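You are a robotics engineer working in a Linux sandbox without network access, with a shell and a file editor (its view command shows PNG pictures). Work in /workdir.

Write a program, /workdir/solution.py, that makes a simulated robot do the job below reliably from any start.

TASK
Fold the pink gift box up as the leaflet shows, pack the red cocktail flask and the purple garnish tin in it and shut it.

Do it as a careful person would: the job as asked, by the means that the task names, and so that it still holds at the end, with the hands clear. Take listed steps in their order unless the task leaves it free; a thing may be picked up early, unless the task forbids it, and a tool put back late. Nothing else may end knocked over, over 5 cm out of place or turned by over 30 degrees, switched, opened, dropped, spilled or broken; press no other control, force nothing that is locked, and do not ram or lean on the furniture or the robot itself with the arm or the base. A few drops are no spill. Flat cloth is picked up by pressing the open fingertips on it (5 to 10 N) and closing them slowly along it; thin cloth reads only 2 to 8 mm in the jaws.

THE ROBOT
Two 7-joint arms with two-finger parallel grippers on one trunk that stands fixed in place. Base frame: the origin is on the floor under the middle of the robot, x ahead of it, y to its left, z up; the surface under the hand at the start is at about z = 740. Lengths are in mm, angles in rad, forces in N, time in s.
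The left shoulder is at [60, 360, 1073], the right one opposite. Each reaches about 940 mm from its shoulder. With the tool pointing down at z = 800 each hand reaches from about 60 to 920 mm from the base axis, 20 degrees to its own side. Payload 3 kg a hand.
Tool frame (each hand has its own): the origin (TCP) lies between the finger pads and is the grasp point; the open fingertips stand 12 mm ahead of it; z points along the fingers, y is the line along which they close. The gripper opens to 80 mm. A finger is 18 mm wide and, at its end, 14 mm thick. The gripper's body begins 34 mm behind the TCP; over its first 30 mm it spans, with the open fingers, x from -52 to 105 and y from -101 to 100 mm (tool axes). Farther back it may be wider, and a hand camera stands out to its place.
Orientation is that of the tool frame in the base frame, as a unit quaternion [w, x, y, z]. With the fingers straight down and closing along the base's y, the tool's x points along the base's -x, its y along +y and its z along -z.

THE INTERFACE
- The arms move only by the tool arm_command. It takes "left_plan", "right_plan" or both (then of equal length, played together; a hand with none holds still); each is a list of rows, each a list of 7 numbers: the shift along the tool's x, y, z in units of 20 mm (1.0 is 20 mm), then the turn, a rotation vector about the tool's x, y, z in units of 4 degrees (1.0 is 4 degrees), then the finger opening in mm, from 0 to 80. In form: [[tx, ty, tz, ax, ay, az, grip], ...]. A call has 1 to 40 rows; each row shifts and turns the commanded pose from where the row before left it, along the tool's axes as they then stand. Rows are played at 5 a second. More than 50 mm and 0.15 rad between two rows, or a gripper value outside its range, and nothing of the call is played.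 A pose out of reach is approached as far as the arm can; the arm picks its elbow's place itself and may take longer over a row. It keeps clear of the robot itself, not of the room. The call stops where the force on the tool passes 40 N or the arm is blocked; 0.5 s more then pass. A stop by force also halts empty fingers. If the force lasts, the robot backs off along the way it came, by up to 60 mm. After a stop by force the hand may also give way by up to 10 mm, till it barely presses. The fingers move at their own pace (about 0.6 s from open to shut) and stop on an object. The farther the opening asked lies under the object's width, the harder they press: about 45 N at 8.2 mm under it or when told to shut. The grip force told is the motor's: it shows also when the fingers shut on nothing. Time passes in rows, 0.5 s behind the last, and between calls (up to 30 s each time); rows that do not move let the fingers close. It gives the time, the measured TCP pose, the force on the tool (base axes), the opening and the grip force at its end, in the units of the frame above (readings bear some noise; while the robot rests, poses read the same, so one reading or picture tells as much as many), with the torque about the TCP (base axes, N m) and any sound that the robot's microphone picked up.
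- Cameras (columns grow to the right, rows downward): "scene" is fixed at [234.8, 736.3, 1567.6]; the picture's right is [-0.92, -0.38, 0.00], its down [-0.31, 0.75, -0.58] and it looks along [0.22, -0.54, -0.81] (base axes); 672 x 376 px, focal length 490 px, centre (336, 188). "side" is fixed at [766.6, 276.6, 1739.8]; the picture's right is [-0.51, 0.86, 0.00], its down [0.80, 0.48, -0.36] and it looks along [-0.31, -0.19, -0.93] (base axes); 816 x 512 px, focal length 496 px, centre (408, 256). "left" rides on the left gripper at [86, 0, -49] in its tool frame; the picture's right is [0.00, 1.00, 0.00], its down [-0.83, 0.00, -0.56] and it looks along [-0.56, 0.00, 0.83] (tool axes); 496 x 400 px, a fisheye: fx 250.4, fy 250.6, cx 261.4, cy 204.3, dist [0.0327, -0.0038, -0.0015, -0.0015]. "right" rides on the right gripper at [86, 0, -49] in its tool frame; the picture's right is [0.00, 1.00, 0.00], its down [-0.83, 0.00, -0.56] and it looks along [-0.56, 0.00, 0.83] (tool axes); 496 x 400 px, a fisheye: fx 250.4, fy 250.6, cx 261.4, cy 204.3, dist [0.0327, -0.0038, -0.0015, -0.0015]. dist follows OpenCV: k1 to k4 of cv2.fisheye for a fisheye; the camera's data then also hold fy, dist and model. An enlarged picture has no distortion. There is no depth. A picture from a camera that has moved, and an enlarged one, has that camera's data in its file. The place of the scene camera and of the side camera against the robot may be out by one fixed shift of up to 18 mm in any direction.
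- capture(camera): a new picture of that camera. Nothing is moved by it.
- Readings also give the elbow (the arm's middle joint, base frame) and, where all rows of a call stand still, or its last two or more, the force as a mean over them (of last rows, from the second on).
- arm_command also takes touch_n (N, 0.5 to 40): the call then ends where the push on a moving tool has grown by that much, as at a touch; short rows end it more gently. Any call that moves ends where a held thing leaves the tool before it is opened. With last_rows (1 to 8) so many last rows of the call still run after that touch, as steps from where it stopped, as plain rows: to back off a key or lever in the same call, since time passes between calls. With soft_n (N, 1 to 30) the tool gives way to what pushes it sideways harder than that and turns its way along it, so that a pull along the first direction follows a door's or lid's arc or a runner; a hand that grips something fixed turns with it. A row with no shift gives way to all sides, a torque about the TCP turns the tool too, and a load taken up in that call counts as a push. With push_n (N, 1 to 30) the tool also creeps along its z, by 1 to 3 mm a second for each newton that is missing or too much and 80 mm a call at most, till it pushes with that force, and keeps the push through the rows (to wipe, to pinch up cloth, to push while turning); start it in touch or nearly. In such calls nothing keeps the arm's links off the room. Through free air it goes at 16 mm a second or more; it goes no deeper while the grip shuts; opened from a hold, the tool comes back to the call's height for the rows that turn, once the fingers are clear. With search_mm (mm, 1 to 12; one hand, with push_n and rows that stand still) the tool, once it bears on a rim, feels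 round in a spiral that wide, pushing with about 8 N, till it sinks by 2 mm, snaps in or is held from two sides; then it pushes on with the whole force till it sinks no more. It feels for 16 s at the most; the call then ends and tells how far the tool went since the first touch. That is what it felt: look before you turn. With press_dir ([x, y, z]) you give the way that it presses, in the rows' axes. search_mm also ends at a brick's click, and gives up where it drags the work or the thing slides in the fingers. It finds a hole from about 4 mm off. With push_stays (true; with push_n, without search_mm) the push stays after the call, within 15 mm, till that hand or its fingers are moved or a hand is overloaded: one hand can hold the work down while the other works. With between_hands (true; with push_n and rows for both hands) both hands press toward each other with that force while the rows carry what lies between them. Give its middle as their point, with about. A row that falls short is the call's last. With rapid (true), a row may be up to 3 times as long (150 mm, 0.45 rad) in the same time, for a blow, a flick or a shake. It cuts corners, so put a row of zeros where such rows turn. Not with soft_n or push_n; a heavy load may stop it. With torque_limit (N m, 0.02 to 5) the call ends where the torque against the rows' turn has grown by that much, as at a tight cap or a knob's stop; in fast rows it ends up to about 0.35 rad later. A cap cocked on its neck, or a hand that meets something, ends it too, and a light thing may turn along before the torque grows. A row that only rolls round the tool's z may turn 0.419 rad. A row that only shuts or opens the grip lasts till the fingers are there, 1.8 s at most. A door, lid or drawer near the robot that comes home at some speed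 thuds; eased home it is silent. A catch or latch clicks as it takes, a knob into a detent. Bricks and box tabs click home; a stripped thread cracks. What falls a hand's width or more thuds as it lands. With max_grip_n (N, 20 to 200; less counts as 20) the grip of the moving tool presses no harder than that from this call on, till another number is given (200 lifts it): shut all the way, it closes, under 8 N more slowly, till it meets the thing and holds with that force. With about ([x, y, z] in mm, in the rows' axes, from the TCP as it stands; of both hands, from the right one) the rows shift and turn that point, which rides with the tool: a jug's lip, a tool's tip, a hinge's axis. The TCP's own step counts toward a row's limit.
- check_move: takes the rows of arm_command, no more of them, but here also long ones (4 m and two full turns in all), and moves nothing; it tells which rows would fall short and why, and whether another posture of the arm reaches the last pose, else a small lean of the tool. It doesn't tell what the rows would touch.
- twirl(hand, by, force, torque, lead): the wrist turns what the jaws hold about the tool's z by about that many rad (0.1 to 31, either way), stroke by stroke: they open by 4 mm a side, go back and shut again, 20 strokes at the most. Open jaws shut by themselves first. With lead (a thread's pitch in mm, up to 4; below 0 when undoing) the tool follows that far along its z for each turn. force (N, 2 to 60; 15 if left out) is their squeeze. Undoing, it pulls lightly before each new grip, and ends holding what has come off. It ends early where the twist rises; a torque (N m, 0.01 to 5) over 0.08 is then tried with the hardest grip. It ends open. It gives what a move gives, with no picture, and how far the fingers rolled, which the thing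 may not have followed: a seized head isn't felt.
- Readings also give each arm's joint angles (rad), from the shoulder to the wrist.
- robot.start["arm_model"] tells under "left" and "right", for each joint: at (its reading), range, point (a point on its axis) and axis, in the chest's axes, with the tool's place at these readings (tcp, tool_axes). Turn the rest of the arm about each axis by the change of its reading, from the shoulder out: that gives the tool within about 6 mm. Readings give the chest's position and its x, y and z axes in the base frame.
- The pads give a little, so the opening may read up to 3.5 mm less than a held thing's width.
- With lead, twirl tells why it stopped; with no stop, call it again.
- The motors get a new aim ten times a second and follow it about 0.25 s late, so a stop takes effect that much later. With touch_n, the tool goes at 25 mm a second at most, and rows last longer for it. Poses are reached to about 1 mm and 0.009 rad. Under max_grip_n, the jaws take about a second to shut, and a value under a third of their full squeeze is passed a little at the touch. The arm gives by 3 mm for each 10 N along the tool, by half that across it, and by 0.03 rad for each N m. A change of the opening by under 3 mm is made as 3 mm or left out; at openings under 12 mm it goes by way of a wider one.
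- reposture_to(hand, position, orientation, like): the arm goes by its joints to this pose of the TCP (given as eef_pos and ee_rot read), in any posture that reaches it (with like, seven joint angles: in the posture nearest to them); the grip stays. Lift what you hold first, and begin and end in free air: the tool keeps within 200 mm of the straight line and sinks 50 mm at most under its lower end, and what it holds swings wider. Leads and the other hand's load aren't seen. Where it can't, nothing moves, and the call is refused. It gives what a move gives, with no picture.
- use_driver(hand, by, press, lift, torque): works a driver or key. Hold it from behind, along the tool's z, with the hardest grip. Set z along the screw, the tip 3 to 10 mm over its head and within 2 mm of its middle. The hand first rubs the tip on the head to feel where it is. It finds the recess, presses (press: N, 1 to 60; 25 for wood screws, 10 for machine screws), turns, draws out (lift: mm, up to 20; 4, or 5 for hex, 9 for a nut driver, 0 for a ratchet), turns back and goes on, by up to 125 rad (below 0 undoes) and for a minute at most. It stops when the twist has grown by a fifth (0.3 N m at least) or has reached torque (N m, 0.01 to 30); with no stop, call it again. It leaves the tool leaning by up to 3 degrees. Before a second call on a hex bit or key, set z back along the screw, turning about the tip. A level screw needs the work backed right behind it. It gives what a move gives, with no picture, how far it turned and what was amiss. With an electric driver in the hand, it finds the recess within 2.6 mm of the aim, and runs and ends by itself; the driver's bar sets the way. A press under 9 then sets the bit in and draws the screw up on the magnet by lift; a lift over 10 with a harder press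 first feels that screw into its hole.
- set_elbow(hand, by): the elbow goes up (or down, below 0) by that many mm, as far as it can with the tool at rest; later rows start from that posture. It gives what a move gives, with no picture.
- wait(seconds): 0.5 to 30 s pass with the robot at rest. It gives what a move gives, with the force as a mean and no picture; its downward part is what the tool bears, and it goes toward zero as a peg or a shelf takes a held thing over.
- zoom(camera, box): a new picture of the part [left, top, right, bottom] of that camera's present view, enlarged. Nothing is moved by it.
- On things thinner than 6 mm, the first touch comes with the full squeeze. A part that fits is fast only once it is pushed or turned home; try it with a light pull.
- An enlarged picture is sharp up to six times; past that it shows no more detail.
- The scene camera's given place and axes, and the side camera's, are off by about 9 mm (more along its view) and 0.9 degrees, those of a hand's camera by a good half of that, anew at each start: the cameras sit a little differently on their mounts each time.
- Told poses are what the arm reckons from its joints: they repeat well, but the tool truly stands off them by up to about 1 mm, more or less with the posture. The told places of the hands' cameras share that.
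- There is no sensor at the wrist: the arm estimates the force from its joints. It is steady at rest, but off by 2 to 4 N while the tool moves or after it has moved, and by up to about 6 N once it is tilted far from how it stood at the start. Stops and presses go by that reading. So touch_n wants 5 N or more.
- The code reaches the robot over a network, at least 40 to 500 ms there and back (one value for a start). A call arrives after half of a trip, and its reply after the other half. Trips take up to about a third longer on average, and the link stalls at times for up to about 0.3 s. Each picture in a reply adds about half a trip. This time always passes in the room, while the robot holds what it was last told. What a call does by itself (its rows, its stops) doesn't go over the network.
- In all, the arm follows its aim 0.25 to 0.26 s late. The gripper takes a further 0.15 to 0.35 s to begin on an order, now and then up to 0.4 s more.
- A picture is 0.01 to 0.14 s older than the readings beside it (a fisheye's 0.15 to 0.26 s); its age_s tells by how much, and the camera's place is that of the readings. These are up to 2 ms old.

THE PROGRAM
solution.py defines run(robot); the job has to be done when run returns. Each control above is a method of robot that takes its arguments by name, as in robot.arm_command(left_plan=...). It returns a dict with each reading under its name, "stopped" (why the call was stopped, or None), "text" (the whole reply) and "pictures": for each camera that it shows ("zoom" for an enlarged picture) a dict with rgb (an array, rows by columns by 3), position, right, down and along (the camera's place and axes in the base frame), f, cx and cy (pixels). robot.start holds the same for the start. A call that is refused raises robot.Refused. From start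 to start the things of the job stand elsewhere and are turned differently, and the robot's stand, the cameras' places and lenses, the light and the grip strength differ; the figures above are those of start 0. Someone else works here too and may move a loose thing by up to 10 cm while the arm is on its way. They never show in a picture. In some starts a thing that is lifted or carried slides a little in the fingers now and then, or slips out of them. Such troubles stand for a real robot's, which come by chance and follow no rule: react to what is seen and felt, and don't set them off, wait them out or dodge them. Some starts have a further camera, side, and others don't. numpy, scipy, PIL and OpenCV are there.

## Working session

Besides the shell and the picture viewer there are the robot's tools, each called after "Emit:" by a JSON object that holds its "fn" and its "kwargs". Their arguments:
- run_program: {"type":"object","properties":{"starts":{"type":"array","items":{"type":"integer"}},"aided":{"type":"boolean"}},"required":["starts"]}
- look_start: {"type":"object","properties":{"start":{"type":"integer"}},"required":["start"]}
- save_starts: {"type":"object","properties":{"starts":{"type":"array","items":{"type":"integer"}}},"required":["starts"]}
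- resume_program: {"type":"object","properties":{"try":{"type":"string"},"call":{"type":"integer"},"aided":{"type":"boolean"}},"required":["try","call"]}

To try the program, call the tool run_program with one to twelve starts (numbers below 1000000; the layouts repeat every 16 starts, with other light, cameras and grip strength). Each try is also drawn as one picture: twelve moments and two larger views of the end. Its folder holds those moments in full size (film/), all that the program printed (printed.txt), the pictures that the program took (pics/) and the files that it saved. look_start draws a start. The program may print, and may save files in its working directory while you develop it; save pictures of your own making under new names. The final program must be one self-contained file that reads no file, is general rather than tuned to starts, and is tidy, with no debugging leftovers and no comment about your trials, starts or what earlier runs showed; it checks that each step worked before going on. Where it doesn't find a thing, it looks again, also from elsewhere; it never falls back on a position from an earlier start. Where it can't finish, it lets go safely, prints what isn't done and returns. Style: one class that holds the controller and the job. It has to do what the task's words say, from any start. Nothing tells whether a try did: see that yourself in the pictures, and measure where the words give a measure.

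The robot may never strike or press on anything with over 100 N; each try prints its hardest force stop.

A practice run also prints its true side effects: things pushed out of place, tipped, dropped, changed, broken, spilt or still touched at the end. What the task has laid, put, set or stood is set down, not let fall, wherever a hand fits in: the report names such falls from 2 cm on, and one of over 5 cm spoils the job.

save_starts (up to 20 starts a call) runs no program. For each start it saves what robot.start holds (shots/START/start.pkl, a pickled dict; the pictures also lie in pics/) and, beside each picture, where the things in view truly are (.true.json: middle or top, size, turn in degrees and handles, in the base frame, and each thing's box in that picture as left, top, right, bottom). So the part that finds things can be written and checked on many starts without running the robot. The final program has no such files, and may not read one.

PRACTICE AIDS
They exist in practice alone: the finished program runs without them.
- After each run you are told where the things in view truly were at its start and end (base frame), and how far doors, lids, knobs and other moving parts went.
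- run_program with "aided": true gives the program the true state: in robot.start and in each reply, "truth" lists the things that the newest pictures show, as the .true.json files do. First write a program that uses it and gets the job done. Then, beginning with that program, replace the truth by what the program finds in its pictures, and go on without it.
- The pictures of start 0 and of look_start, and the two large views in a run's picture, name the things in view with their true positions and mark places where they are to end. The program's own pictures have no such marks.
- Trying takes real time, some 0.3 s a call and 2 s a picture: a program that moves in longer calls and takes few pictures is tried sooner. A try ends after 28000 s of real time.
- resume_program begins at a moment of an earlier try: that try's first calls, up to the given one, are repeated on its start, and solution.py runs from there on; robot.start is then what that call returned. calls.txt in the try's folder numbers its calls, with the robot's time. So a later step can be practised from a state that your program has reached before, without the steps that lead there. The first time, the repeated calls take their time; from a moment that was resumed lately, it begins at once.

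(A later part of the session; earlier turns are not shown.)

View /workdir/runs/085_start151/film.png

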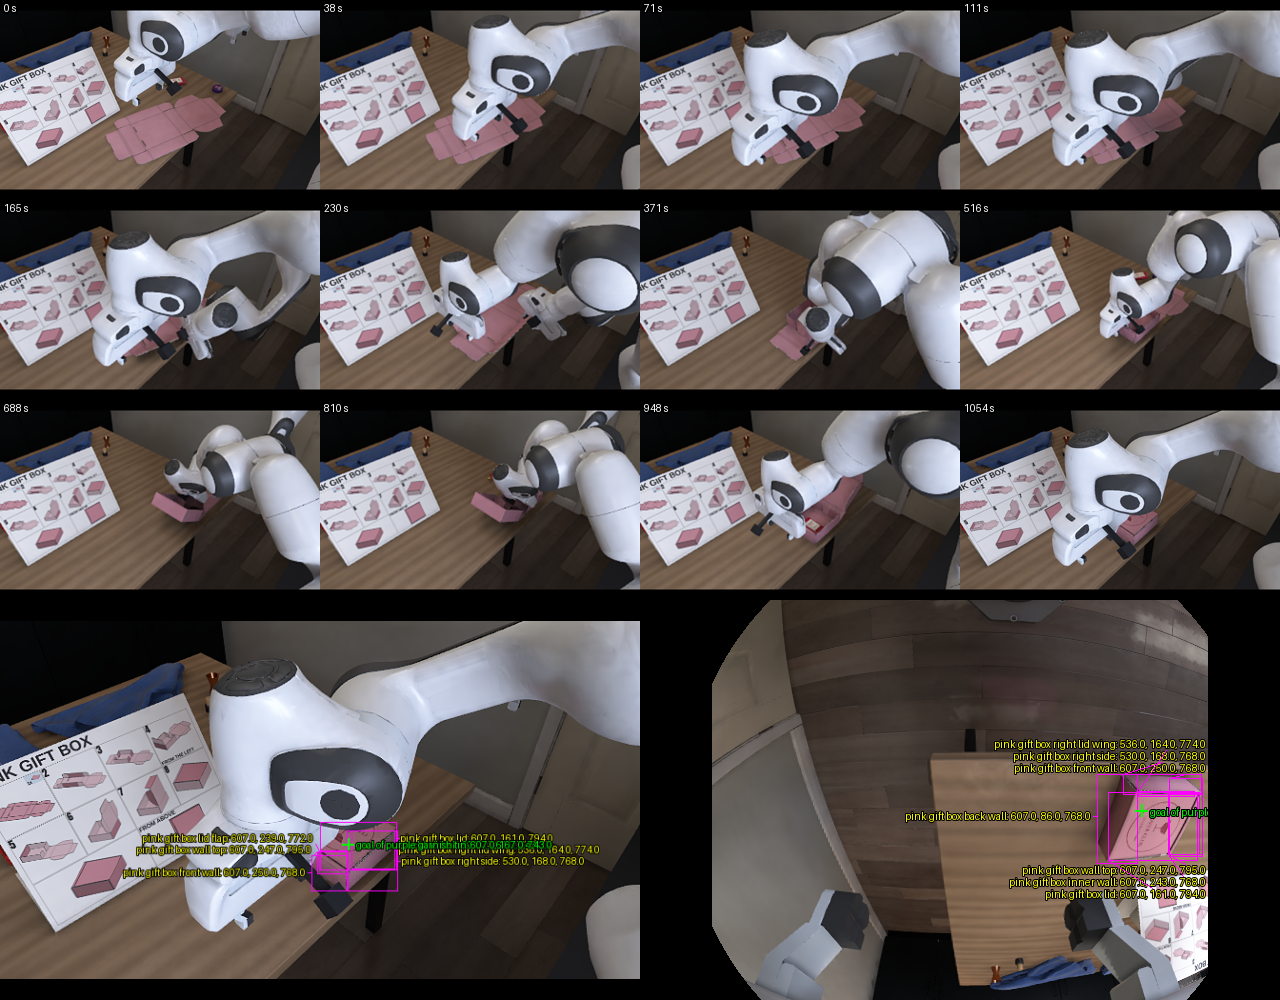

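Emit:
{"fn": "run_program", "kwargs": {"starts": [156,157,158,159,160,161,162,163,164,165,166,167]}}

```text
start 156: the program ran to its end; ended at 1104 s after 593 calls; force stops 0; side effects: none; picture: runs/086_start156/film.png
truly, at the start (base frame, mm): pink gift box middle [540.0, 20.0, 741.0], turned -161.0 degrees; red cocktail flask middle [736.0, -340.0, 749.0], turned 154.0 degrees; pink gift box inside top [541.0, 18.0, 743.0], turned -161.0 degrees; purple garnish tin middle [437.0, -267.0, 748.0], turned 166.0 degrees; pink gift box right lid wing middle [524.0, -213.0, 741.0], turned to 0.0 degrees (shut 90.0, open 0.0); leaflet middle [781.0, 319.0, 873.0], turned -86.0 degrees; pink gift box left side middle [638.0, 54.0, 741.0], turned to -0.0 degrees (shut 90.0, open 0.0); pink gift box left front ear middle [602.0, 156.0, 741.0], turned to -0.0 degrees (shut 90.0, open 0.0); pink gift box right back ear middle [479.0, -115.0, 741.0], turned to 0.0 degrees (shut 90.0, open 0.0); pink gift box lid flap middle [643.0, -272.0, 741.0], turned to 0.0 degrees (shut 90.0, open 0.0); pink gift box lid middle [610.0, -179.0, 741.0], turned to 0.0 degrees (shut 90.0, open 0.0); pink gift box left back ear middle [673.0, -47.0, 741.0], turned to 0.0 degrees (shut 90.0, open 0.0); pink gift box front wall middle [505.0, 122.0, 741.0], turned to -0.0 degrees (shut 90.0, open 0.0); pink gift box wall top middle [495.0, 150.0, 741.0], turned to -0.0 degrees (shut 90.0, open 0.0); pink gift box inner wall middle [485.0, 178.0, 741.0], turned to -0.0 degrees (shut 90.0, open 0.0); pink gift box back wall middle [576.0, -82.0, 741.0], turned to -0.0 degrees (shut 90.0, open 0.0)
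truly, at the end (base frame, mm): pink gift box middle [459.0, 175.0, 741.0], turned -175.0 degrees; red cocktail flask middle [456.0, 195.0, 752.0], turned 94.0 degrees; pink gift box inside top [459.0, 173.0, 743.0], turned -175.0 degrees; purple garnish tin middle [461.0, 135.0, 751.0], turned 75.0 degrees; blue almond dish middle [550.0, 615.0, 754.0], turned -90.0 degrees; pink gift box wall top middle [452.0, 253.0, 795.0], turned to 89.4 degrees (shut 90.0, open 0.0); pink gift box front wall middle [452.0, 256.0, 768.0], turned to 89.5 degrees (shut 90.0, open 0.0); pink gift box left front ear middle [500.0, 257.0, 768.0], turned to 89.6 degrees (shut 90.0, open 0.0); pink gift box inner wall middle [453.0, 249.0, 768.0], turned to 89.8 degrees (shut 90.0, open 0.0); pink gift box lid flap middle [453.0, 245.0, 771.0], turned to 87.6 degrees (shut 90.0, open 0.0); pink gift box right front ear middle [405.0, 249.0, 768.0], turned to 89.6 degrees (shut 90.0, open 0.0); pink gift box right back ear middle [418.0, 93.0, 768.0], turned to 89.5 degrees (shut 90.0, open 0.0); pink gift box back wall middle [465.0, 93.0, 768.0], turned to 88.3 degrees (shut 90.0, open 0.0); pink gift box left back ear middle [512.0, 100.0, 768.0], turned to 89.5 degrees (shut 90.0, open 0.0); pink gift box lid middle [459.0, 168.0, 794.0], turned to 92.3 degrees (shut 90.0, open 0.0); pink gift box left lid wing middle [530.0, 177.0, 773.0], turned to 91.4 degrees (shut 90.0, open 0.0)
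truly, parts that move: pink gift box right lid wing turns from 90 (shut) to 0 (open) degrees: 0 at the start, -0.1 to 153.4 on the way, 91.7 at the end; pink gift box left side turns from 90 (shut) to 0 (open) degrees: -0 at the start, -0 to 131.6 on the way, 89.3 at the end; pink gift box left front ear turns from 90 (shut) to 0 (open) degrees: -0 at the start, -0 to 139.8 on the way, 89.6 at the end; pink gift box right back ear turns from 90 (shut) to 0 (open) degrees: 0 at the start, 0 to 137.8 on the way, 89.5 at the end; pink gift box lid flap turns from 90 (shut) to 0 (open) degrees: 0 at the start, 0 to 115.2 on the way, 87.6 at the end; pink gift box lid turns from 90 (shut) to 0 (open) degrees: 0 at the start, -1.1 to 92.3 on the way, 92.3 at the end; pink gift box left back ear turns from 90 (shut) to 0 (open) degrees: 0 at the start, 0 to 140.2 on the way, 89.5 at the end; pink gift box front wall turns from 90 (shut) to 0 (open) degrees: -0 at the start, -2.1 to 90.5 on the way, 89.5 at the end
pack the tin: stopped in row 4 (right hand): the held thing left the tool; the commanded pose is now the measured one
The box is folded, packed and shut.

start 157: the program ran to its end; ended at 943 s after 577 calls; force stops 0; side effects: none; picture: runs/086_start157/film.png
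truly, at the start (base frame, mm): pink gift box middle [521.0, 226.0, 741.0], turned 153.0 degrees; red cocktail flask middle [493.0, -211.0, 749.0], turned -21.0 degrees; pink gift box inside top [520.0, 224.0, 743.0], turned 153.0 degrees; purple garnish tin middle [743.0, -183.0, 748.0], turned -46.0 degrees; pink gift box right side middle [429.0, 272.0, 741.0], turned to -0.0 degrees (shut 90.0, open 0.0); pink gift box back wall middle [473.0, 129.0, 741.0], turned to -0.0 degrees (shut 90.0, open 0.0); pink gift box front wall middle [570.0, 323.0, 741.0], turned to -0.0 degrees (shut 90.0, open 0.0); pink gift box left side middle [613.0, 180.0, 741.0], turned to -0.0 degrees (shut 90.0, open 0.0); pink gift box right back ear middle [381.0, 176.0, 741.0], turned to 0.0 degrees (shut 90.0, open 0.0); pink gift box right front ear middle [477.0, 368.0, 741.0], turned to -0.0 degrees (shut 90.0, open 0.0); pink gift box wall top middle [583.0, 349.0, 741.0], turned to -0.0 degrees (shut 90.0, open 0.0); pink gift box left back ear middle [565.0, 84.0, 741.0], turned to 0.0 degrees (shut 90.0, open 0.0); pink gift box left front ear middle [661.0, 276.0, 741.0], turned to -0.0 degrees (shut 90.0, open 0.0); pink gift box inner wall middle [596.0, 376.0, 741.0], turned to -0.0 degrees (shut 90.0, open 0.0); pink gift box lid middle [427.0, 37.0, 741.0], turned to 0.0 degrees (shut 90.0, open 0.0); pink gift box right lid wing middle [343.0, 75.0, 741.0], turned to 0.0 degrees (shut 90.0, open 0.0)
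truly, at the end (base frame, mm): pink gift box middle [443.0, 173.0, 741.0], turned -178.0 degrees; red cocktail flask middle [442.0, 192.0, 752.0], turned -88.0 degrees; purple garnish tin middle [444.0, 131.0, 751.0], turned -134.0 degrees; pink gift box wall top middle [440.0, 251.0, 795.0], turned to 89.7 degrees (shut 90.0, open 0.0); red oak chip tin middle [445.0, 720.0, 763.0], turned -90.0 degrees; pink gift box front wall middle [440.0, 255.0, 768.0], turned to 89.5 degrees (shut 90.0, open 0.0); pink gift box left front ear middle [488.0, 253.0, 768.0], turned to 89.6 degrees (shut 90.0, open 0.0); blue almond dish middle [550.0, 715.0, 754.0], turned -90.0 degrees; pink gift box lid flap middle [441.0, 243.0, 773.0], turned to 87.7 degrees (shut 90.0, open 0.0); pink gift box inner wall middle [441.0, 248.0, 768.0], turned to 89.5 degrees (shut 90.0, open 0.0); pink gift box right front ear middle [393.0, 249.0, 768.0], turned to 89.6 degrees (shut 90.0, open 0.0); pink gift box back wall middle [446.0, 90.0, 768.0], turned to 87.8 degrees (shut 90.0, open 0.0); pink gift box right back ear middle [399.0, 93.0, 768.0], turned to 89.5 degrees (shut 90.0, open 0.0); pink gift box left back ear middle [494.0, 96.0, 768.0], turned to 89.5 degrees (shut 90.0, open 0.0); leaflet middle [786.0, 434.0, 873.0], turned -86.0 degrees; small whisky glass middle [550.0, 797.0, 780.0], turned -90.0 degrees
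truly, parts that move: pink gift box right side turns from 90 (shut) to 0 (open) degrees: -0 at the start, -0 to 126.8 on the way, 90 at the end; pink gift box back wall turns from 90 (shut) to 0 (open) degrees: -0 at the start, -2.1 to 90.5 on the way, 87.8 at the end; pink gift box front wall turns from 90 (shut) to 0 (open) degrees: -0 at the start, -2.5 to 90.5 on the way, 89.5 at the end; pink gift box left side turns from 90 (shut) to 0 (open) degrees: -0 at the start, -0 to 132.8 on the way, 89.3 at the end; pink gift box right back ear turns from 90 (shut) to 0 (open) degrees: 0 at the start, 0 to 137.5 on the way, 89.5 at the end; pink gift box right front ear turns from 90 (shut) to 0 (open) degrees: -0 at the start, -0 to 140.2 on the way, 89.6 at the end; pink gift box wall top turns from 90 (shut) to 0 (open) degrees: -0 at the start, -0.8 to 97.5 on the way, 89.7 at the end; pink gift box left back ear turns from 90 (shut) to 0 (open) degrees: 0 at the start, -0.2 to 139.6 on the way, 89.5 at the end
The box is folded, packed and shut.

start 158: the program ran to its end; ended at 1023 s after 512 calls; force stops 0; side effects: none; picture: runs/086_start158/film.png
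truly, at the start (base frame, mm): pink gift box middle [606.0, 106.0, 741.0], turned 161.0 degrees; red cocktail flask middle [597.0, -326.0, 749.0], turned 54.0 degrees; pink gift box inside top [606.0, 105.0, 743.0], turned 161.0 degrees; purple garnish tin middle [832.0, -370.0, 748.0], turned 38.0 degrees; pink gift box lid flap middle [507.0, -187.0, 741.0], turned to 0.0 degrees (shut 90.0, open 0.0); pink gift box lid middle [538.0, -94.0, 741.0], turned to 0.0 degrees (shut 90.0, open 0.0); pink gift box right lid wing middle [450.0, -68.0, 741.0], turned to 0.0 degrees (shut 90.0, open 0.0); pink gift box right side middle [508.0, 139.0, 741.0], turned to -0.0 degrees (shut 90.0, open 0.0); pink gift box left lid wing middle [625.0, -127.0, 741.0], turned to 0.0 degrees (shut 90.0, open 0.0); pink gift box back wall middle [571.0, 4.0, 741.0], turned to -0.0 degrees (shut 90.0, open 0.0); pink gift box left side middle [704.0, 73.0, 741.0], turned to -0.0 degrees (shut 90.0, open 0.0); pink gift box front wall middle [641.0, 209.0, 741.0], turned to -0.0 degrees (shut 90.0, open 0.0); pink gift box wall top middle [650.0, 237.0, 741.0], turned to -0.0 degrees (shut 90.0, open 0.0); pink gift box right back ear middle [474.0, 37.0, 741.0], turned to 0.0 degrees (shut 90.0, open 0.0); pink gift box left back ear middle [669.0, -29.0, 741.0], turned to 0.0 degrees (shut 90.0, open 0.0); pink gift box right front ear middle [543.0, 241.0, 741.0], turned to -0.0 degrees (shut 90.0, open 0.0)
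truly, at the end (base frame, mm): pink gift box middle [554.0, 202.0, 741.0], turned -179.0 degrees; red cocktail flask middle [551.0, 222.0, 752.0], turned 91.0 degrees; pink gift box inside top [554.0, 201.0, 743.0], turned -179.0 degrees; purple garnish tin middle [556.0, 163.0, 751.0], turned -51.0 degrees; red oak chip tin middle [545.0, 620.0, 763.0], turned -90.0 degrees; pink gift box wall top middle [552.0, 281.0, 795.0], turned to 89.8 degrees (shut 90.0, open 0.0); pink gift box right front ear middle [505.0, 280.0, 768.0], turned to 89.6 degrees (shut 90.0, open 0.0); pink gift box front wall middle [552.0, 284.0, 768.0], turned to 89.5 degrees (shut 90.0, open 0.0); pink gift box lid flap middle [552.0, 273.0, 778.0], turned to 88.8 degrees (shut 90.0, open 0.0); pink gift box inner wall middle [552.0, 277.0, 768.0], turned to 89.4 degrees (shut 90.0, open 0.0); blue almond dish middle [650.0, 615.0, 754.0], turned -90.0 degrees; oak smoker top middle [542.0, 713.0, 759.0], turned -90.0 degrees; pink gift box left front ear middle [600.0, 282.0, 768.0], turned to 89.6 degrees (shut 90.0, open 0.0); small whisky glass middle [650.0, 697.0, 780.0], turned -90.0 degrees; pink gift box right lid wing middle [483.0, 197.0, 777.0], turned to 91.7 degrees (shut 90.0, open 0.0); pink gift box lid middle [554.0, 195.0, 797.0], turned to 90.6 degrees (shut 90.0, open 0.0)
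truly, parts that move: pink gift box lid flap turns from 90 (shut) to 0 (open) degrees: 0 at the start, 0 to 114.1 on the way, 88.8 at the end; pink gift box lid turns from 90 (shut) to 0 (open) degrees: 0 at the start, -1.1 to 90.6 on the way, 90.6 at the end; pink gift box right lid wing turns from 90 (shut) to 0 (open) degrees: 0 at the start, -0.3 to 153.5 on the way, 91.7 at the end; pink gift box right side turns from 90 (shut) to 0 (open) degrees: -0 at the start, -0 to 126.4 on the way, 89.7 at the end; pink gift box left lid wing turns from 90 (shut) to 0 (open) degrees: 0 at the start, 0 to 152.8 on the way, 91.3 at the end; pink gift box back wall turns from 90 (shut) to 0 (open) degrees: -0 at the start, -2.2 to 90.5 on the way, 87.5 at the end; pink gift box left side turns from 90 (shut) to 0 (open) degrees: -0 at the start, -0 to 132.3 on the way, 89.2 at the end; pink gift box front wall turns from 90 (shut) to 0 (open) degrees: -0 at the start, -1.1 to 90.5 on the way, 89.5 at the end
The box is folded, packed and shut.

start 159: the program ran to its end; ended at 954 s after 574 calls; force stops 0; side effects: none; picture: runs/086_start159/film.png
truly, at the start (base frame, mm): pink gift box middle [686.0, 156.0, 741.0], turned 11.0 degrees; red cocktail flask middle [829.0, -237.0, 749.0], turned 148.0 degrees; pink gift box inside top [686.0, 158.0, 743.0], turned 11.0 degrees; purple garnish tin middle [604.0, -243.0, 748.0], turned -164.0 degrees; pink gift box left back ear middle [564.0, 241.0, 741.0], turned to 0.0 degrees (shut 90.0, open 0.0); pink gift box left side middle [585.0, 136.0, 741.0], turned to -0.0 degrees (shut 90.0, open 0.0); pink gift box left lid wing middle [553.0, 348.0, 741.0], turned to 0.0 degrees (shut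 90.0, open 0.0); pink gift box back wall middle [665.0, 262.0, 741.0], turned to -0.0 degrees (shut 90.0, open 0.0); pink gift box left front ear middle [607.0, 30.0, 741.0], turned to -0.0 degrees (shut 90.0, open 0.0); pink gift box lid middle [644.0, 363.0, 741.0], turned to 0.0 degrees (shut 90.0, open 0.0); pink gift box front wall middle [708.0, 50.0, 741.0], turned to -0.0 degrees (shut 90.0, open 0.0); pink gift box wall top middle [714.0, 21.0, 741.0], turned to -0.0 degrees (shut 90.0, open 0.0); pink gift box right back ear middle [766.0, 282.0, 741.0], turned to 0.0 degrees (shut 90.0, open 0.0); pink gift box right side middle [788.0, 177.0, 741.0], turned to -0.0 degrees (shut 90.0, open 0.0); pink gift box lid flap middle [625.0, 460.0, 741.0], turned to 0.0 degrees (shut 90.0, open 0.0); pink gift box inner wall middle [720.0, -8.0, 741.0], turned to -0.0 degrees (shut 90.0, open 0.0)
truly, at the end (base frame, mm): pink gift box middle [602.0, 186.0, 741.0], turned -178.0 degrees; red cocktail flask middle [598.0, 207.0, 752.0], turned 91.0 degrees; pink gift box inside top [602.0, 184.0, 743.0], turned -178.0 degrees; purple garnish tin middle [601.0, 151.0, 751.0], turned 107.0 degrees; red oak chip tin middle [595.0, 620.0, 763.0], turned -90.0 degrees; pink gift box wall top middle [600.0, 264.0, 795.0], turned to 89.0 degrees (shut 90.0, open 0.0); pink gift box right front ear middle [553.0, 263.0, 768.0], turned to 89.6 degrees (shut 90.0, open 0.0); oak smoker top middle [592.0, 713.0, 759.0], turned -90.0 degrees; pink gift box front wall middle [600.0, 268.0, 768.0], turned to 89.5 degrees (shut 90.0, open 0.0); pink gift box lid flap middle [600.0, 256.0, 776.0], turned to 88.2 degrees (shut 90.0, open 0.0); pink gift box inner wall middle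 [600.0, 261.0, 768.0], turned to 90.2 degrees (shut 90.0, open 0.0); blue almond dish middle [700.0, 615.0, 754.0], turned -90.0 degrees; pink gift box right back ear middle [557.0, 106.0, 768.0], turned to 89.5 degrees (shut 90.0, open 0.0); pink gift box left front ear middle [647.0, 266.0, 768.0], turned to 89.6 degrees (shut 90.0, open 0.0); pink gift box back wall middle [604.0, 103.0, 768.0], turned to 87.5 degrees (shut 90.0, open 0.0); small whisky glass middle [700.0, 697.0, 780.0], turned -90.0 degrees
truly, parts that move: pink gift box left back ear turns from 90 (shut) to 0 (open) degrees: 0 at the start, 0 to 141.6 on the way, 89.4 at the end; pink gift box left side turns from 90 (shut) to 0 (open) degrees: -0 at the start, -0 to 127 on the way, 89.2 at the end; pink gift box left lid wing turns from 90 (shut) to 0 (open) degrees: 0 at the start, 0 to 152.2 on the way, 90.7 at the end; pink gift box back wall turns from 90 (shut) to 0 (open) degrees: -0 at the start, -2.2 to 90.5 on the way, 87.5 at the end; pink gift box left front ear turns from 90 (shut) to 0 (open) degrees: -0 at the start, -0 to 139.5 on the way, 89.6 at the end; pink gift box lid turns from 90 (shut) to 0 (open) degrees: 0 at the start, -1.3 to 91.3 on the way, 91.3 at the end; pink gift box front wall turns from 90 (shut) to 0 (open) degrees: -0 at the start, -1.1 to 90.6 on the way, 89.5 at the end; pink gift box wall top turns from 90 (shut) to 0 (open) degrees: -0 at the start, -0.1 to 97.5 on the way, 89 at the end
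The box is folded, packed and shut.

start 160: the program ran to its end; ended at 948 s after 591 calls; force stops 0; side effects: none; picture: runs/086_start160/film.png
truly, at the start (base frame, mm): pink gift box middle [458.0, 306.0, 741.0], turned -176.0 degrees; red cocktail flask middle [666.0, -131.0, 749.0], turned -35.0 degrees; pink gift box inside top [458.0, 304.0, 743.0], turned -176.0 degrees; purple garnish tin middle [408.0, -93.0, 748.0], turned 162.0 degrees; pink gift box front wall middle [450.0, 414.0, 741.0], turned to -0.0 degrees (shut 90.0, open 0.0); pink gift box wall top middle [448.0, 444.0, 741.0], turned to -0.0 degrees (shut 90.0, open 0.0); pink gift box inner wall middle [446.0, 473.0, 741.0], turned to -0.0 degrees (shut 90.0, open 0.0); pink gift box right front ear middle [348.0, 406.0, 741.0], turned to -0.0 degrees (shut 90.0, open 0.0); pink gift box left front ear middle [553.0, 421.0, 741.0], turned to -0.0 degrees (shut 90.0, open 0.0); pink gift box right side middle [355.0, 298.0, 741.0], turned to -0.0 degrees (shut 90.0, open 0.0); pink gift box left side middle [561.0, 314.0, 741.0], turned to -0.0 degrees (shut 90.0, open 0.0); pink gift box back wall middle [466.0, 198.0, 741.0], turned to -0.0 degrees (shut 90.0, open 0.0); pink gift box right back ear middle [364.0, 191.0, 741.0], turned to 0.0 degrees (shut 90.0, open 0.0); pink gift box left back ear middle [569.0, 206.0, 741.0], turned to 0.0 degrees (shut 90.0, open 0.0); leaflet middle [780.0, 341.0, 873.0], turned -88.0 degrees; pink gift box lid middle [474.0, 95.0, 741.0], turned to 0.0 degrees (shut 90.0, open 0.0)
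truly, at the end (base frame, mm): pink gift box middle [447.0, 170.0, 741.0], turned -178.0 degrees; red cocktail flask middle [444.0, 190.0, 752.0], turned -89.0 degrees; pink gift box inside top [447.0, 169.0, 743.0], turned -178.0 degrees; purple garnish tin middle [449.0, 132.0, 751.0], turned 72.0 degrees; pink gift box wall top middle [445.0, 249.0, 795.0], turned to 89.8 degrees (shut 90.0, open 0.0); pink gift box front wall middle [445.0, 252.0, 768.0], turned to 89.5 degrees (shut 90.0, open 0.0); pink gift box lid flap middle [446.0, 241.0, 775.0], turned to 88.1 degrees (shut 90.0, open 0.0); pink gift box left front ear middle [493.0, 250.0, 768.0], turned to 89.6 degrees (shut 90.0, open 0.0); pink gift box inner wall middle [445.0, 245.0, 768.0], turned to 89.4 degrees (shut 90.0, open 0.0); pink gift box back wall middle [450.0, 88.0, 768.0], turned to 87.6 degrees (shut 90.0, open 0.0); pink gift box right front ear middle [398.0, 248.0, 768.0], turned to 89.6 degrees (shut 90.0, open 0.0); pink gift box right back ear middle [402.0, 91.0, 768.0], turned to 89.5 degrees (shut 90.0, open 0.0); pink gift box left back ear middle [497.0, 93.0, 768.0], turned to 89.4 degrees (shut 90.0, open 0.0); red oak chip tin middle [445.0, 770.0, 763.0], turned -90.0 degrees; blue almond dish middle [550.0, 765.0, 754.0], turned -90.0 degrees; pink gift box lid middle [448.0, 163.0, 796.0], turned to 91.5 degrees (shut 90.0, open 0.0)
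truly, parts that move: pink gift box front wall turns from 90 (shut) to 0 (open) degrees: -0 at the start, -2 to 90.5 on the way, 89.5 at the end; pink gift box wall top turns from 90 (shut) to 0 (open) degrees: -0 at the start, -0.5 to 97.7 on the way, 89.8 at the end; pink gift box inner wall turns from 90 (shut) to 0 (open) degrees: -0 at the start, -0.4 to 101.7 on the way, 89.4 at the end; pink gift box right front ear turns from 90 (shut) to 0 (open) degrees: -0 at the start, -0 to 132.1 on the way, 89.6 at the end; pink gift box left front ear turns from 90 (shut) to 0 (open) degrees: -0 at the start, -0 to 139.8 on the way, 89.6 at the end; pink gift box right side turns from 90 (shut) to 0 (open) degrees: -0 at the start, -0.1 to 126.5 on the way, 90.2 at the end; pink gift box left side turns from 90 (shut) to 0 (open) degrees: -0 at the start, -0 to 132.1 on the way, 89.2 at the end; pink gift box back wall turns from 90 (shut) to 0 (open) degrees: -0 at the start, -2.1 to 90.5 on the way, 87.6 at the end
The box is folded, packed and shut.

start 161: the program ran to its end; ended at 1201 s after 591 calls; force stops 0; side effects: none; picture: runs/086_start161/film.png
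truly, at the start (base frame, mm): pink gift box middle [545.0, 201.0, 741.0], turned -163.0 degrees; red cocktail flask middle [483.0, -146.0, 749.0], turned 141.0 degrees; pink gift box inside top [546.0, 199.0, 743.0], turned -163.0 degrees; purple garnish tin middle [730.0, -186.0, 748.0], turned -81.0 degrees; pink gift box front wall middle [515.0, 305.0, 741.0], turned to -0.0 degrees (shut 90.0, open 0.0); pink gift box right front ear middle [416.0, 275.0, 741.0], turned to -0.0 degrees (shut 90.0, open 0.0); pink gift box right side middle [446.0, 172.0, 741.0], turned to -0.0 degrees (shut 90.0, open 0.0); pink gift box wall top middle [506.0, 333.0, 741.0], turned to -0.0 degrees (shut 90.0, open 0.0); pink gift box inner wall middle [498.0, 362.0, 741.0], turned to -0.0 degrees (shut 90.0, open 0.0); pink gift box left front ear middle [614.0, 333.0, 741.0], turned to -0.0 degrees (shut 90.0, open 0.0); pink gift box left side middle [644.0, 230.0, 741.0], turned to -0.0 degrees (shut 90.0, open 0.0); pink gift box back wall middle [576.0, 97.0, 741.0], turned to -0.0 degrees (shut 90.0, open 0.0); pink gift box right back ear middle [477.0, 68.0, 741.0], turned to 0.0 degrees (shut 90.0, open 0.0); pink gift box right lid wing middle [518.0, -31.0, 741.0], turned to 0.0 degrees (shut 90.0, open 0.0); pink gift box lid flap middle [634.0, -96.0, 741.0], turned to 0.0 degrees (shut 90.0, open 0.0); pink gift box left back ear middle [675.0, 127.0, 741.0], turned to 0.0 degrees (shut 90.0, open 0.0)
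truly, at the end (base frame, mm): pink gift box middle [493.0, 178.0, 741.0], turned -179.0 degrees; red cocktail flask middle [491.0, 198.0, 752.0], turned -89.0 degrees; pink gift box inside top [493.0, 176.0, 743.0], turned -179.0 degrees; purple garnish tin middle [491.0, 137.0, 751.0], turned -170.0 degrees; pink gift box wall top middle [491.0, 256.0, 794.0], turned to 90.9 degrees (shut 90.0, open 0.0); pink gift box front wall middle [490.0, 259.0, 768.0], turned to 89.5 degrees (shut 90.0, open 0.0); pink gift box right front ear middle [443.0, 255.0, 768.0], turned to 89.6 degrees (shut 90.0, open 0.0); pink gift box lid flap middle [491.0, 248.0, 774.0], turned to 87.7 degrees (shut 90.0, open 0.0); pink gift box inner wall middle [491.0, 252.0, 768.0], turned to 88.3 degrees (shut 90.0, open 0.0); pink gift box left front ear middle [538.0, 257.0, 768.0], turned to 89.6 degrees (shut 90.0, open 0.0); pink gift box right back ear middle [447.0, 98.0, 768.0], turned to 89.5 degrees (shut 90.0, open 0.0); pink gift box back wall middle [495.0, 95.0, 768.0], turned to 87.6 degrees (shut 90.0, open 0.0); red oak chip tin middle [495.0, 770.0, 763.0], turned -90.0 degrees; pink gift box left back ear middle [542.0, 100.0, 768.0], turned to 89.4 degrees (shut 90.0, open 0.0); pink gift box lid middle [493.0, 170.0, 795.0], turned to 92.0 degrees (shut 90.0, open 0.0); blue almond dish middle [600.0, 765.0, 754.0], turned -90.0 degrees
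truly, parts that move: pink gift box front wall turns from 90 (shut) to 0 (open) degrees: -0 at the start, -1.9 to 90.5 on the way, 89.5 at the end; pink gift box right front ear turns from 90 (shut) to 0 (open) degrees: -0 at the start, -0 to 140.2 on the way, 89.6 at the end; pink gift box right side turns from 90 (shut) to 0 (open) degrees: -0 at the start, -0 to 127.1 on the way, 90 at the end; pink gift box wall top turns from 90 (shut) to 0 (open) degrees: -0 at the start, -0.4 to 97.8 on the way, 90.9 at the end; pink gift box inner wall turns from 90 (shut) to 0 (open) degrees: -0 at the start, -0.3 to 108.7 on the way, 88.3 at the end; pink gift box left front ear turns from 90 (shut) to 0 (open) degrees: -0 at the start, -0.1 to 141 on the way, 89.6 at the end; pink gift box left side turns from 90 (shut) to 0 (open) degrees: -0 at the start, -0 to 132.9 on the way, 89.3 at the end; pink gift box back wall turns from 90 (shut) to 0 (open) degrees: -0 at the start, -2.2 to 90.5 on the way, 87.6 at the end
The box is folded, packed and shut.

start 162: the program ran to its end; ended at 988 s after 629 calls; force stops 0; side effects: none; picture: runs/086_start162/film.png
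truly, at the start (base frame, mm): pink gift box middle [555.0, 152.0, 741.0], turned -168.0 degrees; red cocktail flask middle [618.0, -227.0, 749.0], turned -91.0 degrees; pink gift box inside top [555.0, 150.0, 743.0], turned -168.0 degrees; purple garnish tin middle [444.0, -122.0, 748.0], turned -172.0 degrees; pink gift box front wall middle [531.0, 258.0, 741.0], turned to -0.0 degrees (shut 90.0, open 0.0); pink gift box lid flap middle [622.0, -150.0, 741.0], turned to 0.0 degrees (shut 90.0, open 0.0); pink gift box wall top middle [525.0, 287.0, 741.0], turned to -0.0 degrees (shut 90.0, open 0.0); pink gift box left front ear middle [632.0, 279.0, 741.0], turned to -0.0 degrees (shut 90.0, open 0.0); pink gift box inner wall middle [518.0, 315.0, 741.0], turned to -0.0 degrees (shut 90.0, open 0.0); pink gift box left side middle [655.0, 174.0, 741.0], turned to -0.0 degrees (shut 90.0, open 0.0); pink gift box right lid wing middle [511.0, -78.0, 741.0], turned to 0.0 degrees (shut 90.0, open 0.0); pink gift box lid middle [600.0, -54.0, 741.0], turned to 0.0 degrees (shut 90.0, open 0.0); pink gift box right front ear middle [431.0, 235.0, 741.0], turned to -0.0 degrees (shut 90.0, open 0.0); pink gift box right side middle [454.0, 129.0, 741.0], turned to -0.0 degrees (shut 90.0, open 0.0); pink gift box back wall middle [578.0, 46.0, 741.0], turned to -0.0 degrees (shut 90.0, open 0.0); pink gift box left lid wing middle [691.0, -38.0, 741.0], turned to 0.0 degrees (shut 90.0, open 0.0)
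truly, at the end (base frame, mm): pink gift box middle [505.0, 188.0, 741.0], turned -178.0 degrees; red cocktail flask middle [501.0, 209.0, 752.0], turned -90.0 degrees; pink gift box inside top [505.0, 186.0, 743.0], turned -178.0 degrees; purple garnish tin middle [506.0, 150.0, 751.0], turned 96.0 degrees; pink gift box wall top middle [502.0, 267.0, 795.0], turned to 87.8 degrees (shut 90.0, open 0.0); red oak chip tin middle [495.0, 720.0, 763.0], turned -90.0 degrees; pink gift box front wall middle [502.0, 270.0, 768.0], turned to 89.5 degrees (shut 90.0, open 0.0); pink gift box lid flap middle [503.0, 258.0, 776.0], turned to 88.6 degrees (shut 90.0, open 0.0); pink gift box inner wall middle [502.0, 263.0, 769.0], turned to 91.4 degrees (shut 90.0, open 0.0); pink gift box left front ear middle [550.0, 268.0, 768.0], turned to 89.6 degrees (shut 90.0, open 0.0); blue almond dish middle [600.0, 715.0, 754.0], turned -90.0 degrees; pink gift box right back ear middle [460.0, 108.0, 768.0], turned to 89.5 degrees (shut 90.0, open 0.0); pink gift box back wall middle [508.0, 105.0, 768.0], turned to 87.7 degrees (shut 90.0, open 0.0); pink gift box lid middle [505.0, 181.0, 796.0], turned to 90.9 degrees (shut 90.0, open 0.0); pink gift box left back ear middle [555.0, 111.0, 768.0], turned to 89.4 degrees (shut 90.0, open 0.0); pink gift box right lid wing middle [434.0, 182.0, 776.0], turned to 91.7 degrees (shut 90.0, open 0.0)
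truly, parts that move: pink gift box front wall turns from 90 (shut) to 0 (open) degrees: -0 at the start, -1.2 to 90.5 on the way, 89.5 at the end; pink gift box lid flap turns from 90 (shut) to 0 (open) degrees: 0 at the start, 0 to 113.5 on the way, 88.6 at the end; pink gift box wall top turns from 90 (shut) to 0 (open) degrees: -0 at the start, -0.2 to 98.1 on the way, 87.8 at the end; pink gift box left front ear turns from 90 (shut) to 0 (open) degrees: -0 at the start, -0 to 140.3 on the way, 89.6 at the end; pink gift box inner wall turns from 90 (shut) to 0 (open) degrees: -0 at the start, -0.1 to 112.6 on the way, 91.4 at the end; pink gift box left side turns from 90 (shut) to 0 (open) degrees: -0 at the start, -0 to 133.3 on the way, 89.2 at the end; pink gift box right lid wing turns from 90 (shut) to 0 (open) degrees: 0 at the start, -0.2 to 153.6 on the way, 91.7 at the end; pink gift box lid turns from 90 (shut) to 0 (open) degrees: 0 at the start, -1.1 to 90.9 on the way, 90.9 at the end
The box is folded, packed and shut.

start 163: the program ran to its end; ended at 1273 s after 668 calls; force stops 1, the hardest at 40 N; side effects: none; picture: runs/086_start163/film.png
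truly, at the start (base frame, mm): pink gift box middle [649.0, 300.0, 741.0], turned 17.0 degrees; red cocktail flask middle [631.0, -22.0, 749.0], turned 77.0 degrees; pink gift box inside top [649.0, 301.0, 743.0], turned 17.0 degrees; purple garnish tin middle [865.0, 46.0, 748.0], turned 150.0 degrees; pink gift box left lid wing middle [497.0, 477.0, 741.0], turned to 0.0 degrees (shut 90.0, open 0.0); pink gift box left back ear middle [519.0, 371.0, 741.0], turned to 0.0 degrees (shut 90.0, open 0.0); pink gift box lid middle [586.0, 501.0, 741.0], turned to 0.0 degrees (shut 90.0, open 0.0); pink gift box back wall middle [617.0, 403.0, 741.0], turned to -0.0 degrees (shut 90.0, open 0.0); pink gift box left side middle [551.0, 269.0, 741.0], turned to -0.0 degrees (shut 90.0, open 0.0); pink gift box lid flap middle [557.0, 595.0, 741.0], turned to 0.0 degrees (shut 90.0, open 0.0); pink gift box right lid wing middle [673.0, 532.0, 741.0], turned to 0.0 degrees (shut 90.0, open 0.0); pink gift box right back ear middle [715.0, 433.0, 741.0], turned to 0.0 degrees (shut 90.0, open 0.0); pink gift box right side middle [748.0, 330.0, 741.0], turned to -0.0 degrees (shut 90.0, open 0.0); pink gift box left front ear middle [583.0, 166.0, 741.0], turned to -0.0 degrees (shut 90.0, open 0.0); pink gift box front wall middle [682.0, 196.0, 741.0], turned to -0.0 degrees (shut 90.0, open 0.0); pink gift box wall top middle [690.0, 168.0, 741.0], turned to -0.0 degrees (shut 90.0, open 0.0)
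truly, at the end (base frame, mm): pink gift box middle [537.0, 188.0, 741.0], turned 178.0 degrees; red cocktail flask middle [537.0, 208.0, 752.0], turned 87.0 degrees; pink gift box inside top [537.0, 186.0, 743.0], turned 178.0 degrees; purple garnish tin middle [535.0, 147.0, 751.0], turned 60.0 degrees; pink gift box wall top middle [540.0, 266.0, 795.0], turned to 90.0 degrees (shut 90.0, open 0.0); pink gift box right front ear middle [493.0, 268.0, 768.0], turned to 89.6 degrees (shut 90.0, open 0.0); pink gift box front wall middle [540.0, 270.0, 768.0], turned to 89.5 degrees (shut 90.0, open 0.0); pink gift box lid flap middle [540.0, 258.0, 777.0], turned to 88.7 degrees (shut 90.0, open 0.0); pink gift box inner wall middle [540.0, 263.0, 768.0], turned to 89.2 degrees (shut 90.0, open 0.0); pink gift box left front ear middle [588.0, 265.0, 768.0], turned to 89.6 degrees (shut 90.0, open 0.0); pink gift box right back ear middle [487.0, 111.0, 768.0], turned to 89.5 degrees (shut 90.0, open 0.0); pink gift box back wall middle [534.0, 105.0, 768.0], turned to 87.5 degrees (shut 90.0, open 0.0); pink gift box right lid wing middle [465.0, 187.0, 776.0], turned to 89.2 degrees (shut 90.0, open 0.0); pink gift box lid middle [537.0, 181.0, 797.0], turned to 90.8 degrees (shut 90.0, open 0.0); pink gift box right side middle [461.0, 191.0, 768.0], turned to 89.7 degrees (shut 90.0, open 0.0); pink gift box left back ear middle [582.0, 108.0, 768.0], turned to 89.4 degrees (shut 90.0, open 0.0)
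truly, parts that move: pink gift box left lid wing turns from 90 (shut) to 0 (open) degrees: 0 at the start, 0 to 153.8 on the way, 91.7 at the end; pink gift box left back ear turns from 90 (shut) to 0 (open) degrees: 0 at the start, 0 to 138.9 on the way, 89.4 at the end; pink gift box lid turns from 90 (shut) to 0 (open) degrees: 0 at the start, -1.2 to 90.8 on the way, 90.8 at the end; pink gift box back wall turns from 90 (shut) to 0 (open) degrees: -0 at the start, -2.2 to 90.5 on the way, 87.5 at the end; pink gift box left side turns from 90 (shut) to 0 (open) degrees: -0 at the start, -0 to 127 on the way, 89.2 at the end; pink gift box lid flap turns from 90 (shut) to 0 (open) degrees: 0 at the start, 0 to 113.2 on the way, 88.7 at the end; pink gift box right lid wing turns from 90 (shut) to 0 (open) degrees: 0 at the start, -1.6 to 150.2 on the way, 89.2 at the end; pink gift box right back ear turns from 90 (shut) to 0 (open) degrees: 0 at the start, 0 to 138.6 on the way, 89.5 at the end
The box is folded, packed and shut.

start 164: the program ran to its end; ended at 1059 s after 521 calls; force stops 0; side effects: none; picture: runs/086_start164/film.png
truly, at the start (base frame, mm): pink gift box middle [670.0, 89.0, 741.0], turned -160.0 degrees; red cocktail flask middle [585.0, -340.0, 749.0], turned -5.0 degrees; pink gift box inside top [671.0, 87.0, 743.0], turned -160.0 degrees; purple garnish tin middle [791.0, -290.0, 748.0], turned 150.0 degrees; pink gift box wall top middle [622.0, 218.0, 741.0], turned to -0.0 degrees (shut 90.0, open 0.0); pink gift box inner wall middle [612.0, 246.0, 741.0], turned to -0.0 degrees (shut 90.0, open 0.0); pink gift box front wall middle [633.0, 190.0, 741.0], turned to -0.0 degrees (shut 90.0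, open 0.0); pink gift box left front ear middle [729.0, 226.0, 741.0], turned to -0.0 degrees (shut 90.0, open 0.0); pink gift box right front ear middle [536.0, 154.0, 741.0], turned to -0.0 degrees (shut 90.0, open 0.0); pink gift box left side middle [767.0, 125.0, 741.0], turned to -0.0 degrees (shut 90.0, open 0.0); pink gift box right side middle [574.0, 53.0, 741.0], turned to -0.0 degrees (shut 90.0, open 0.0); leaflet middle [938.0, 345.0, 873.0], turned -90.0 degrees; pink gift box back wall middle [708.0, -13.0, 741.0], turned to -0.0 degrees (shut 90.0, open 0.0); pink gift box left back ear middle [805.0, 24.0, 741.0], turned to 0.0 degrees (shut 90.0, open 0.0); pink gift box right back ear middle [612.0, -48.0, 741.0], turned to 0.0 degrees (shut 90.0, open 0.0); pink gift box right lid wing middle [659.0, -145.0, 741.0], turned to 0.0 degrees (shut 90.0, open 0.0)
truly, at the end (base frame, mm): pink gift box middle [603.0, 184.0, 741.0], turned 178.0 degrees; red cocktail flask middle [599.0, 204.0, 752.0], turned -92.0 degrees; pink gift box inside top [602.0, 183.0, 743.0], turned 178.0 degrees; purple garnish tin middle [601.0, 144.0, 751.0], turned 48.0 degrees; red oak chip tin middle [595.0, 620.0, 763.0], turned -90.0 degrees; pink gift box wall top middle [606.0, 263.0, 794.0], turned to 90.7 degrees (shut 90.0, open 0.0); pink gift box right front ear middle [559.0, 265.0, 768.0], turned to 89.6 degrees (shut 90.0, open 0.0); oak smoker top middle [592.0, 713.0, 759.0], turned -90.0 degrees; pink gift box front wall middle [606.0, 266.0, 768.0], turned to 89.5 degrees (shut 90.0, open 0.0); pink gift box lid flap middle [606.0, 254.0, 773.0], turned to 87.6 degrees (shut 90.0, open 0.0); pink gift box inner wall middle [606.0, 259.0, 768.0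], turned to 88.6 degrees (shut 90.0, open 0.0); blue almond dish middle [700.0, 615.0, 754.0], turned -90.0 degrees; pink gift box right back ear middle [552.0, 108.0, 768.0], turned to 89.5 degrees (shut 90.0, open 0.0); pink gift box left front ear middle [653.0, 260.0, 768.0], turned to 89.6 degrees (shut 90.0, open 0.0); pink gift box back wall middle [599.0, 102.0, 768.0], turned to 87.6 degrees (shut 90.0, open 0.0); small whisky glass middle [700.0, 697.0, 780.0], turned -90.0 degrees
truly, parts that move: pink gift box wall top turns from 90 (shut) to 0 (open) degrees: -0 at the start, -0.5 to 97.9 on the way, 90.7 at the end; pink gift box inner wall turns from 90 (shut) to 0 (open) degrees: -0 at the start, -0.4 to 101.6 on the way, 88.6 at the end; pink gift box front wall turns from 90 (shut) to 0 (open) degrees: -0 at the start, -2 to 90.5 on the way, 89.5 at the end; pink gift box left front ear turns from 90 (shut) to 0 (open) degrees: -0 at the start, -0.1 to 141 on the way, 89.6 at the end; pink gift box right front ear turns from 90 (shut) to 0 (open) degrees: -0 at the start, -0 to 137.1 on the way, 89.6 at the end; pink gift box left side turns from 90 (shut) to 0 (open) degrees: -0 at the start, -0 to 133.9 on the way, 89.3 at the end; pink gift box right side turns from 90 (shut) to 0 (open) degrees: -0 at the start, -0 to 126.5 on the way, 89.8 at the end; pink gift box back wall turns from 90 (shut) to 0 (open) degrees: -0 at the start, -2.2 to 90.5 on the way, 87.6 at the end
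The box is folded, packed and shut.

start 165: the program ran to its end; ended at 915 s after 534 calls; force stops 0; side effects: none; picture: runs/086_start165/film.png
truly, at the start (base frame, mm): pink gift box middle [588.0, 75.0, 741.0], turned 172.0 degrees; red cocktail flask middle [637.0, -339.0, 749.0], turned 161.0 degrees; pink gift box inside top [588.0, 74.0, 743.0], turned 172.0 degrees; purple garnish tin middle [532.0, -333.0, 748.0], turned -108.0 degrees; pink gift box front wall middle [604.0, 182.0, 741.0], turned to -0.0 degrees (shut 90.0, open 0.0); pink gift box lid flap middle [543.0, -231.0, 741.0], turned to 0.0 degrees (shut 90.0, open 0.0); pink gift box left front ear middle [706.0, 167.0, 741.0], turned to -0.0 degrees (shut 90.0, open 0.0); pink gift box wall top middle [608.0, 212.0, 741.0], turned to -0.0 degrees (shut 90.0, open 0.0); pink gift box left side middle [690.0, 60.0, 741.0], turned to -0.0 degrees (shut 90.0, open 0.0); pink gift box inner wall middle [612.0, 241.0, 741.0], turned to -0.0 degrees (shut 90.0, open 0.0); pink gift box right front ear middle [502.0, 197.0, 741.0], turned to -0.0 degrees (shut 90.0, open 0.0); pink gift box right side middle [486.0, 90.0, 741.0], turned to -0.0 degrees (shut 90.0, open 0.0); pink gift box right lid wing middle [466.0, -124.0, 741.0], turned to 0.0 degrees (shut 90.0, open 0.0); pink gift box back wall middle [573.0, -32.0, 741.0], turned to -0.0 degrees (shut 90.0, open 0.0); pink gift box lid middle [558.0, -134.0, 741.0], turned to 0.0 degrees (shut 90.0, open 0.0); pink gift box left back ear middle [675.0, -46.0, 741.0], turned to 0.0 degrees (shut 90.0, open 0.0)
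truly, at the end (base frame, mm): pink gift box middle [559.0, 198.0, 741.0], turned -178.0 degrees; red cocktail flask middle [557.0, 216.0, 752.0], turned 91.0 degrees; pink gift box inside top [559.0, 196.0, 743.0], turned -178.0 degrees; purple garnish tin middle [562.0, 161.0, 751.0], turned 164.0 degrees; red oak chip tin middle [545.0, 620.0, 763.0], turned -90.0 degrees; pink gift box wall top middle [556.0, 277.0, 795.0], turned to 89.1 degrees (shut 90.0, open 0.0); pink gift box right front ear middle [509.0, 275.0, 768.0], turned to 89.6 degrees (shut 90.0, open 0.0); pink gift box front wall middle [556.0, 280.0, 768.0], turned to 89.5 degrees (shut 90.0, open 0.0); blue almond dish middle [650.0, 615.0, 754.0], turned -90.0 degrees; oak smoker top middle [542.0, 713.0, 759.0], turned -90.0 degrees; pink gift box inner wall middle [556.0, 273.0, 768.0], turned to 90.1 degrees (shut 90.0, open 0.0); pink gift box lid flap middle [556.0, 268.0, 771.0], turned to 86.8 degrees (shut 90.0, open 0.0); pink gift box left front ear middle [603.0, 278.0, 768.0], turned to 89.6 degrees (shut 90.0, open 0.0); small whisky glass middle [650.0, 697.0, 780.0], turned -90.0 degrees; pink gift box right back ear middle [514.0, 118.0, 768.0], turned to 89.5 degrees (shut 90.0, open 0.0); pink gift box right lid wing middle [488.0, 191.0, 773.0], turned to 92.1 degrees (shut 90.0, open 0.0)
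truly, parts that move: pink gift box front wall turns from 90 (shut) to 0 (open) degrees: -0 at the start, -0.3 to 90.6 on the way, 89.5 at the end; pink gift box lid flap turns from 90 (shut) to 0 (open) degrees: 0 at the start, 0 to 114.9 on the way, 86.8 at the end; pink gift box left front ear turns from 90 (shut) to 0 (open) degrees: -0 at the start, -0 to 140.9 on the way, 89.6 at the end; pink gift box wall top turns from 90 (shut) to 0 (open) degrees: -0 at the start, -0 to 98 on the way, 89.1 at the end; pink gift box left side turns from 90 (shut) to 0 (open) degrees: -0 at the start, -0 to 131.4 on the way, 89.4 at the end; pink gift box inner wall turns from 90 (shut) to 0 (open) degrees: -0 at the start, -0 to 106.8 on the way, 90.1 at the end; pink gift box right front ear turns from 90 (shut) to 0 (open) degrees: -0 at the start, -0 to 135.7 on the way, 89.6 at the end; pink gift box right side turns from 90 (shut) to 0 (open) degrees: -0 at the start, -0 to 126.4 on the way, 89.8 at the end
The box is folded, packed and shut.

start 166: the program ran to its end; ended at 1137 s after 642 calls; force stops 0; side effects: none; picture: runs/086_start166/film.png
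truly, at the start (base frame, mm): pink gift box middle [531.0, 234.0, 741.0], turned 163.0 degrees; red cocktail flask middle [584.0, -161.0, 749.0], turned 16.0 degrees; pink gift box inside top [531.0, 232.0, 743.0], turned 163.0 degrees; purple garnish tin middle [465.0, -153.0, 748.0], turned -42.0 degrees; pink gift box right side middle [432.0, 264.0, 741.0], turned to -0.0 degrees (shut 90.0, open 0.0); pink gift box right front ear middle [464.0, 367.0, 741.0], turned to -0.0 degrees (shut 90.0, open 0.0); pink gift box front wall middle [563.0, 337.0, 741.0], turned to -0.0 degrees (shut 90.0, open 0.0); pink gift box lid flap middle [440.0, -62.0, 741.0], turned to 0.0 degrees (shut 90.0, open 0.0); pink gift box wall top middle [572.0, 366.0, 741.0], turned to -0.0 degrees (shut 90.0, open 0.0); pink gift box right back ear middle [401.0, 161.0, 741.0], turned to 0.0 degrees (shut 90.0, open 0.0); pink gift box back wall middle [499.0, 130.0, 741.0], turned to -0.0 degrees (shut 90.0, open 0.0); pink gift box inner wall middle [581.0, 394.0, 741.0], turned to -0.0 degrees (shut 90.0, open 0.0); pink gift box left side middle [630.0, 203.0, 741.0], turned to -0.0 degrees (shut 90.0, open 0.0); pink gift box left lid wing middle [556.0, 1.0, 741.0], turned to 0.0 degrees (shut 90.0, open 0.0); pink gift box left front ear middle [661.0, 306.0, 741.0], turned to -0.0 degrees (shut 90.0, open 0.0); pink gift box lid middle [469.0, 32.0, 741.0], turned to -0.0 degrees (shut 90.0, open 0.0)
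truly, at the end (base frame, mm): pink gift box middle [498.0, 173.0, 741.0], turned -179.0 degrees; red cocktail flask middle [494.0, 192.0, 752.0], turned -90.0 degrees; pink gift box inside top [498.0, 171.0, 743.0], turned -179.0 degrees; purple garnish tin middle [496.0, 135.0, 751.0], turned -131.0 degrees; pink gift box wall top middle [498.0, 252.0, 795.0], turned to 89.9 degrees (shut 90.0, open 0.0); pink gift box right front ear middle [450.0, 251.0, 768.0], turned to 89.6 degrees (shut 90.0, open 0.0); pink gift box front wall middle [497.0, 255.0, 768.0], turned to 89.5 degrees (shut 90.0, open 0.0); pink gift box inner wall middle [498.0, 248.0, 768.0], turned to 89.3 degrees (shut 90.0, open 0.0); pink gift box lid flap middle [498.0, 243.0, 771.0], turned to 87.4 degrees (shut 90.0, open 0.0); pink gift box left front ear middle [545.0, 252.0, 768.0], turned to 89.6 degrees (shut 90.0, open 0.0); pink gift box right back ear middle [452.0, 94.0, 768.0], turned to 89.5 degrees (shut 90.0, open 0.0); pink gift box back wall middle [499.0, 91.0, 768.0], turned to 88.1 degrees (shut 90.0, open 0.0); red oak chip tin middle [495.0, 770.0, 763.0], turned -90.0 degrees; pink gift box left back ear middle [546.0, 95.0, 768.0], turned to 89.5 degrees (shut 90.0, open 0.0); pink gift box lid middle [498.0, 166.0, 794.0], turned to 92.4 degrees (shut 90.0, open 0.0); blue almond dish middle [600.0, 765.0, 754.0], turned -90.0 degrees
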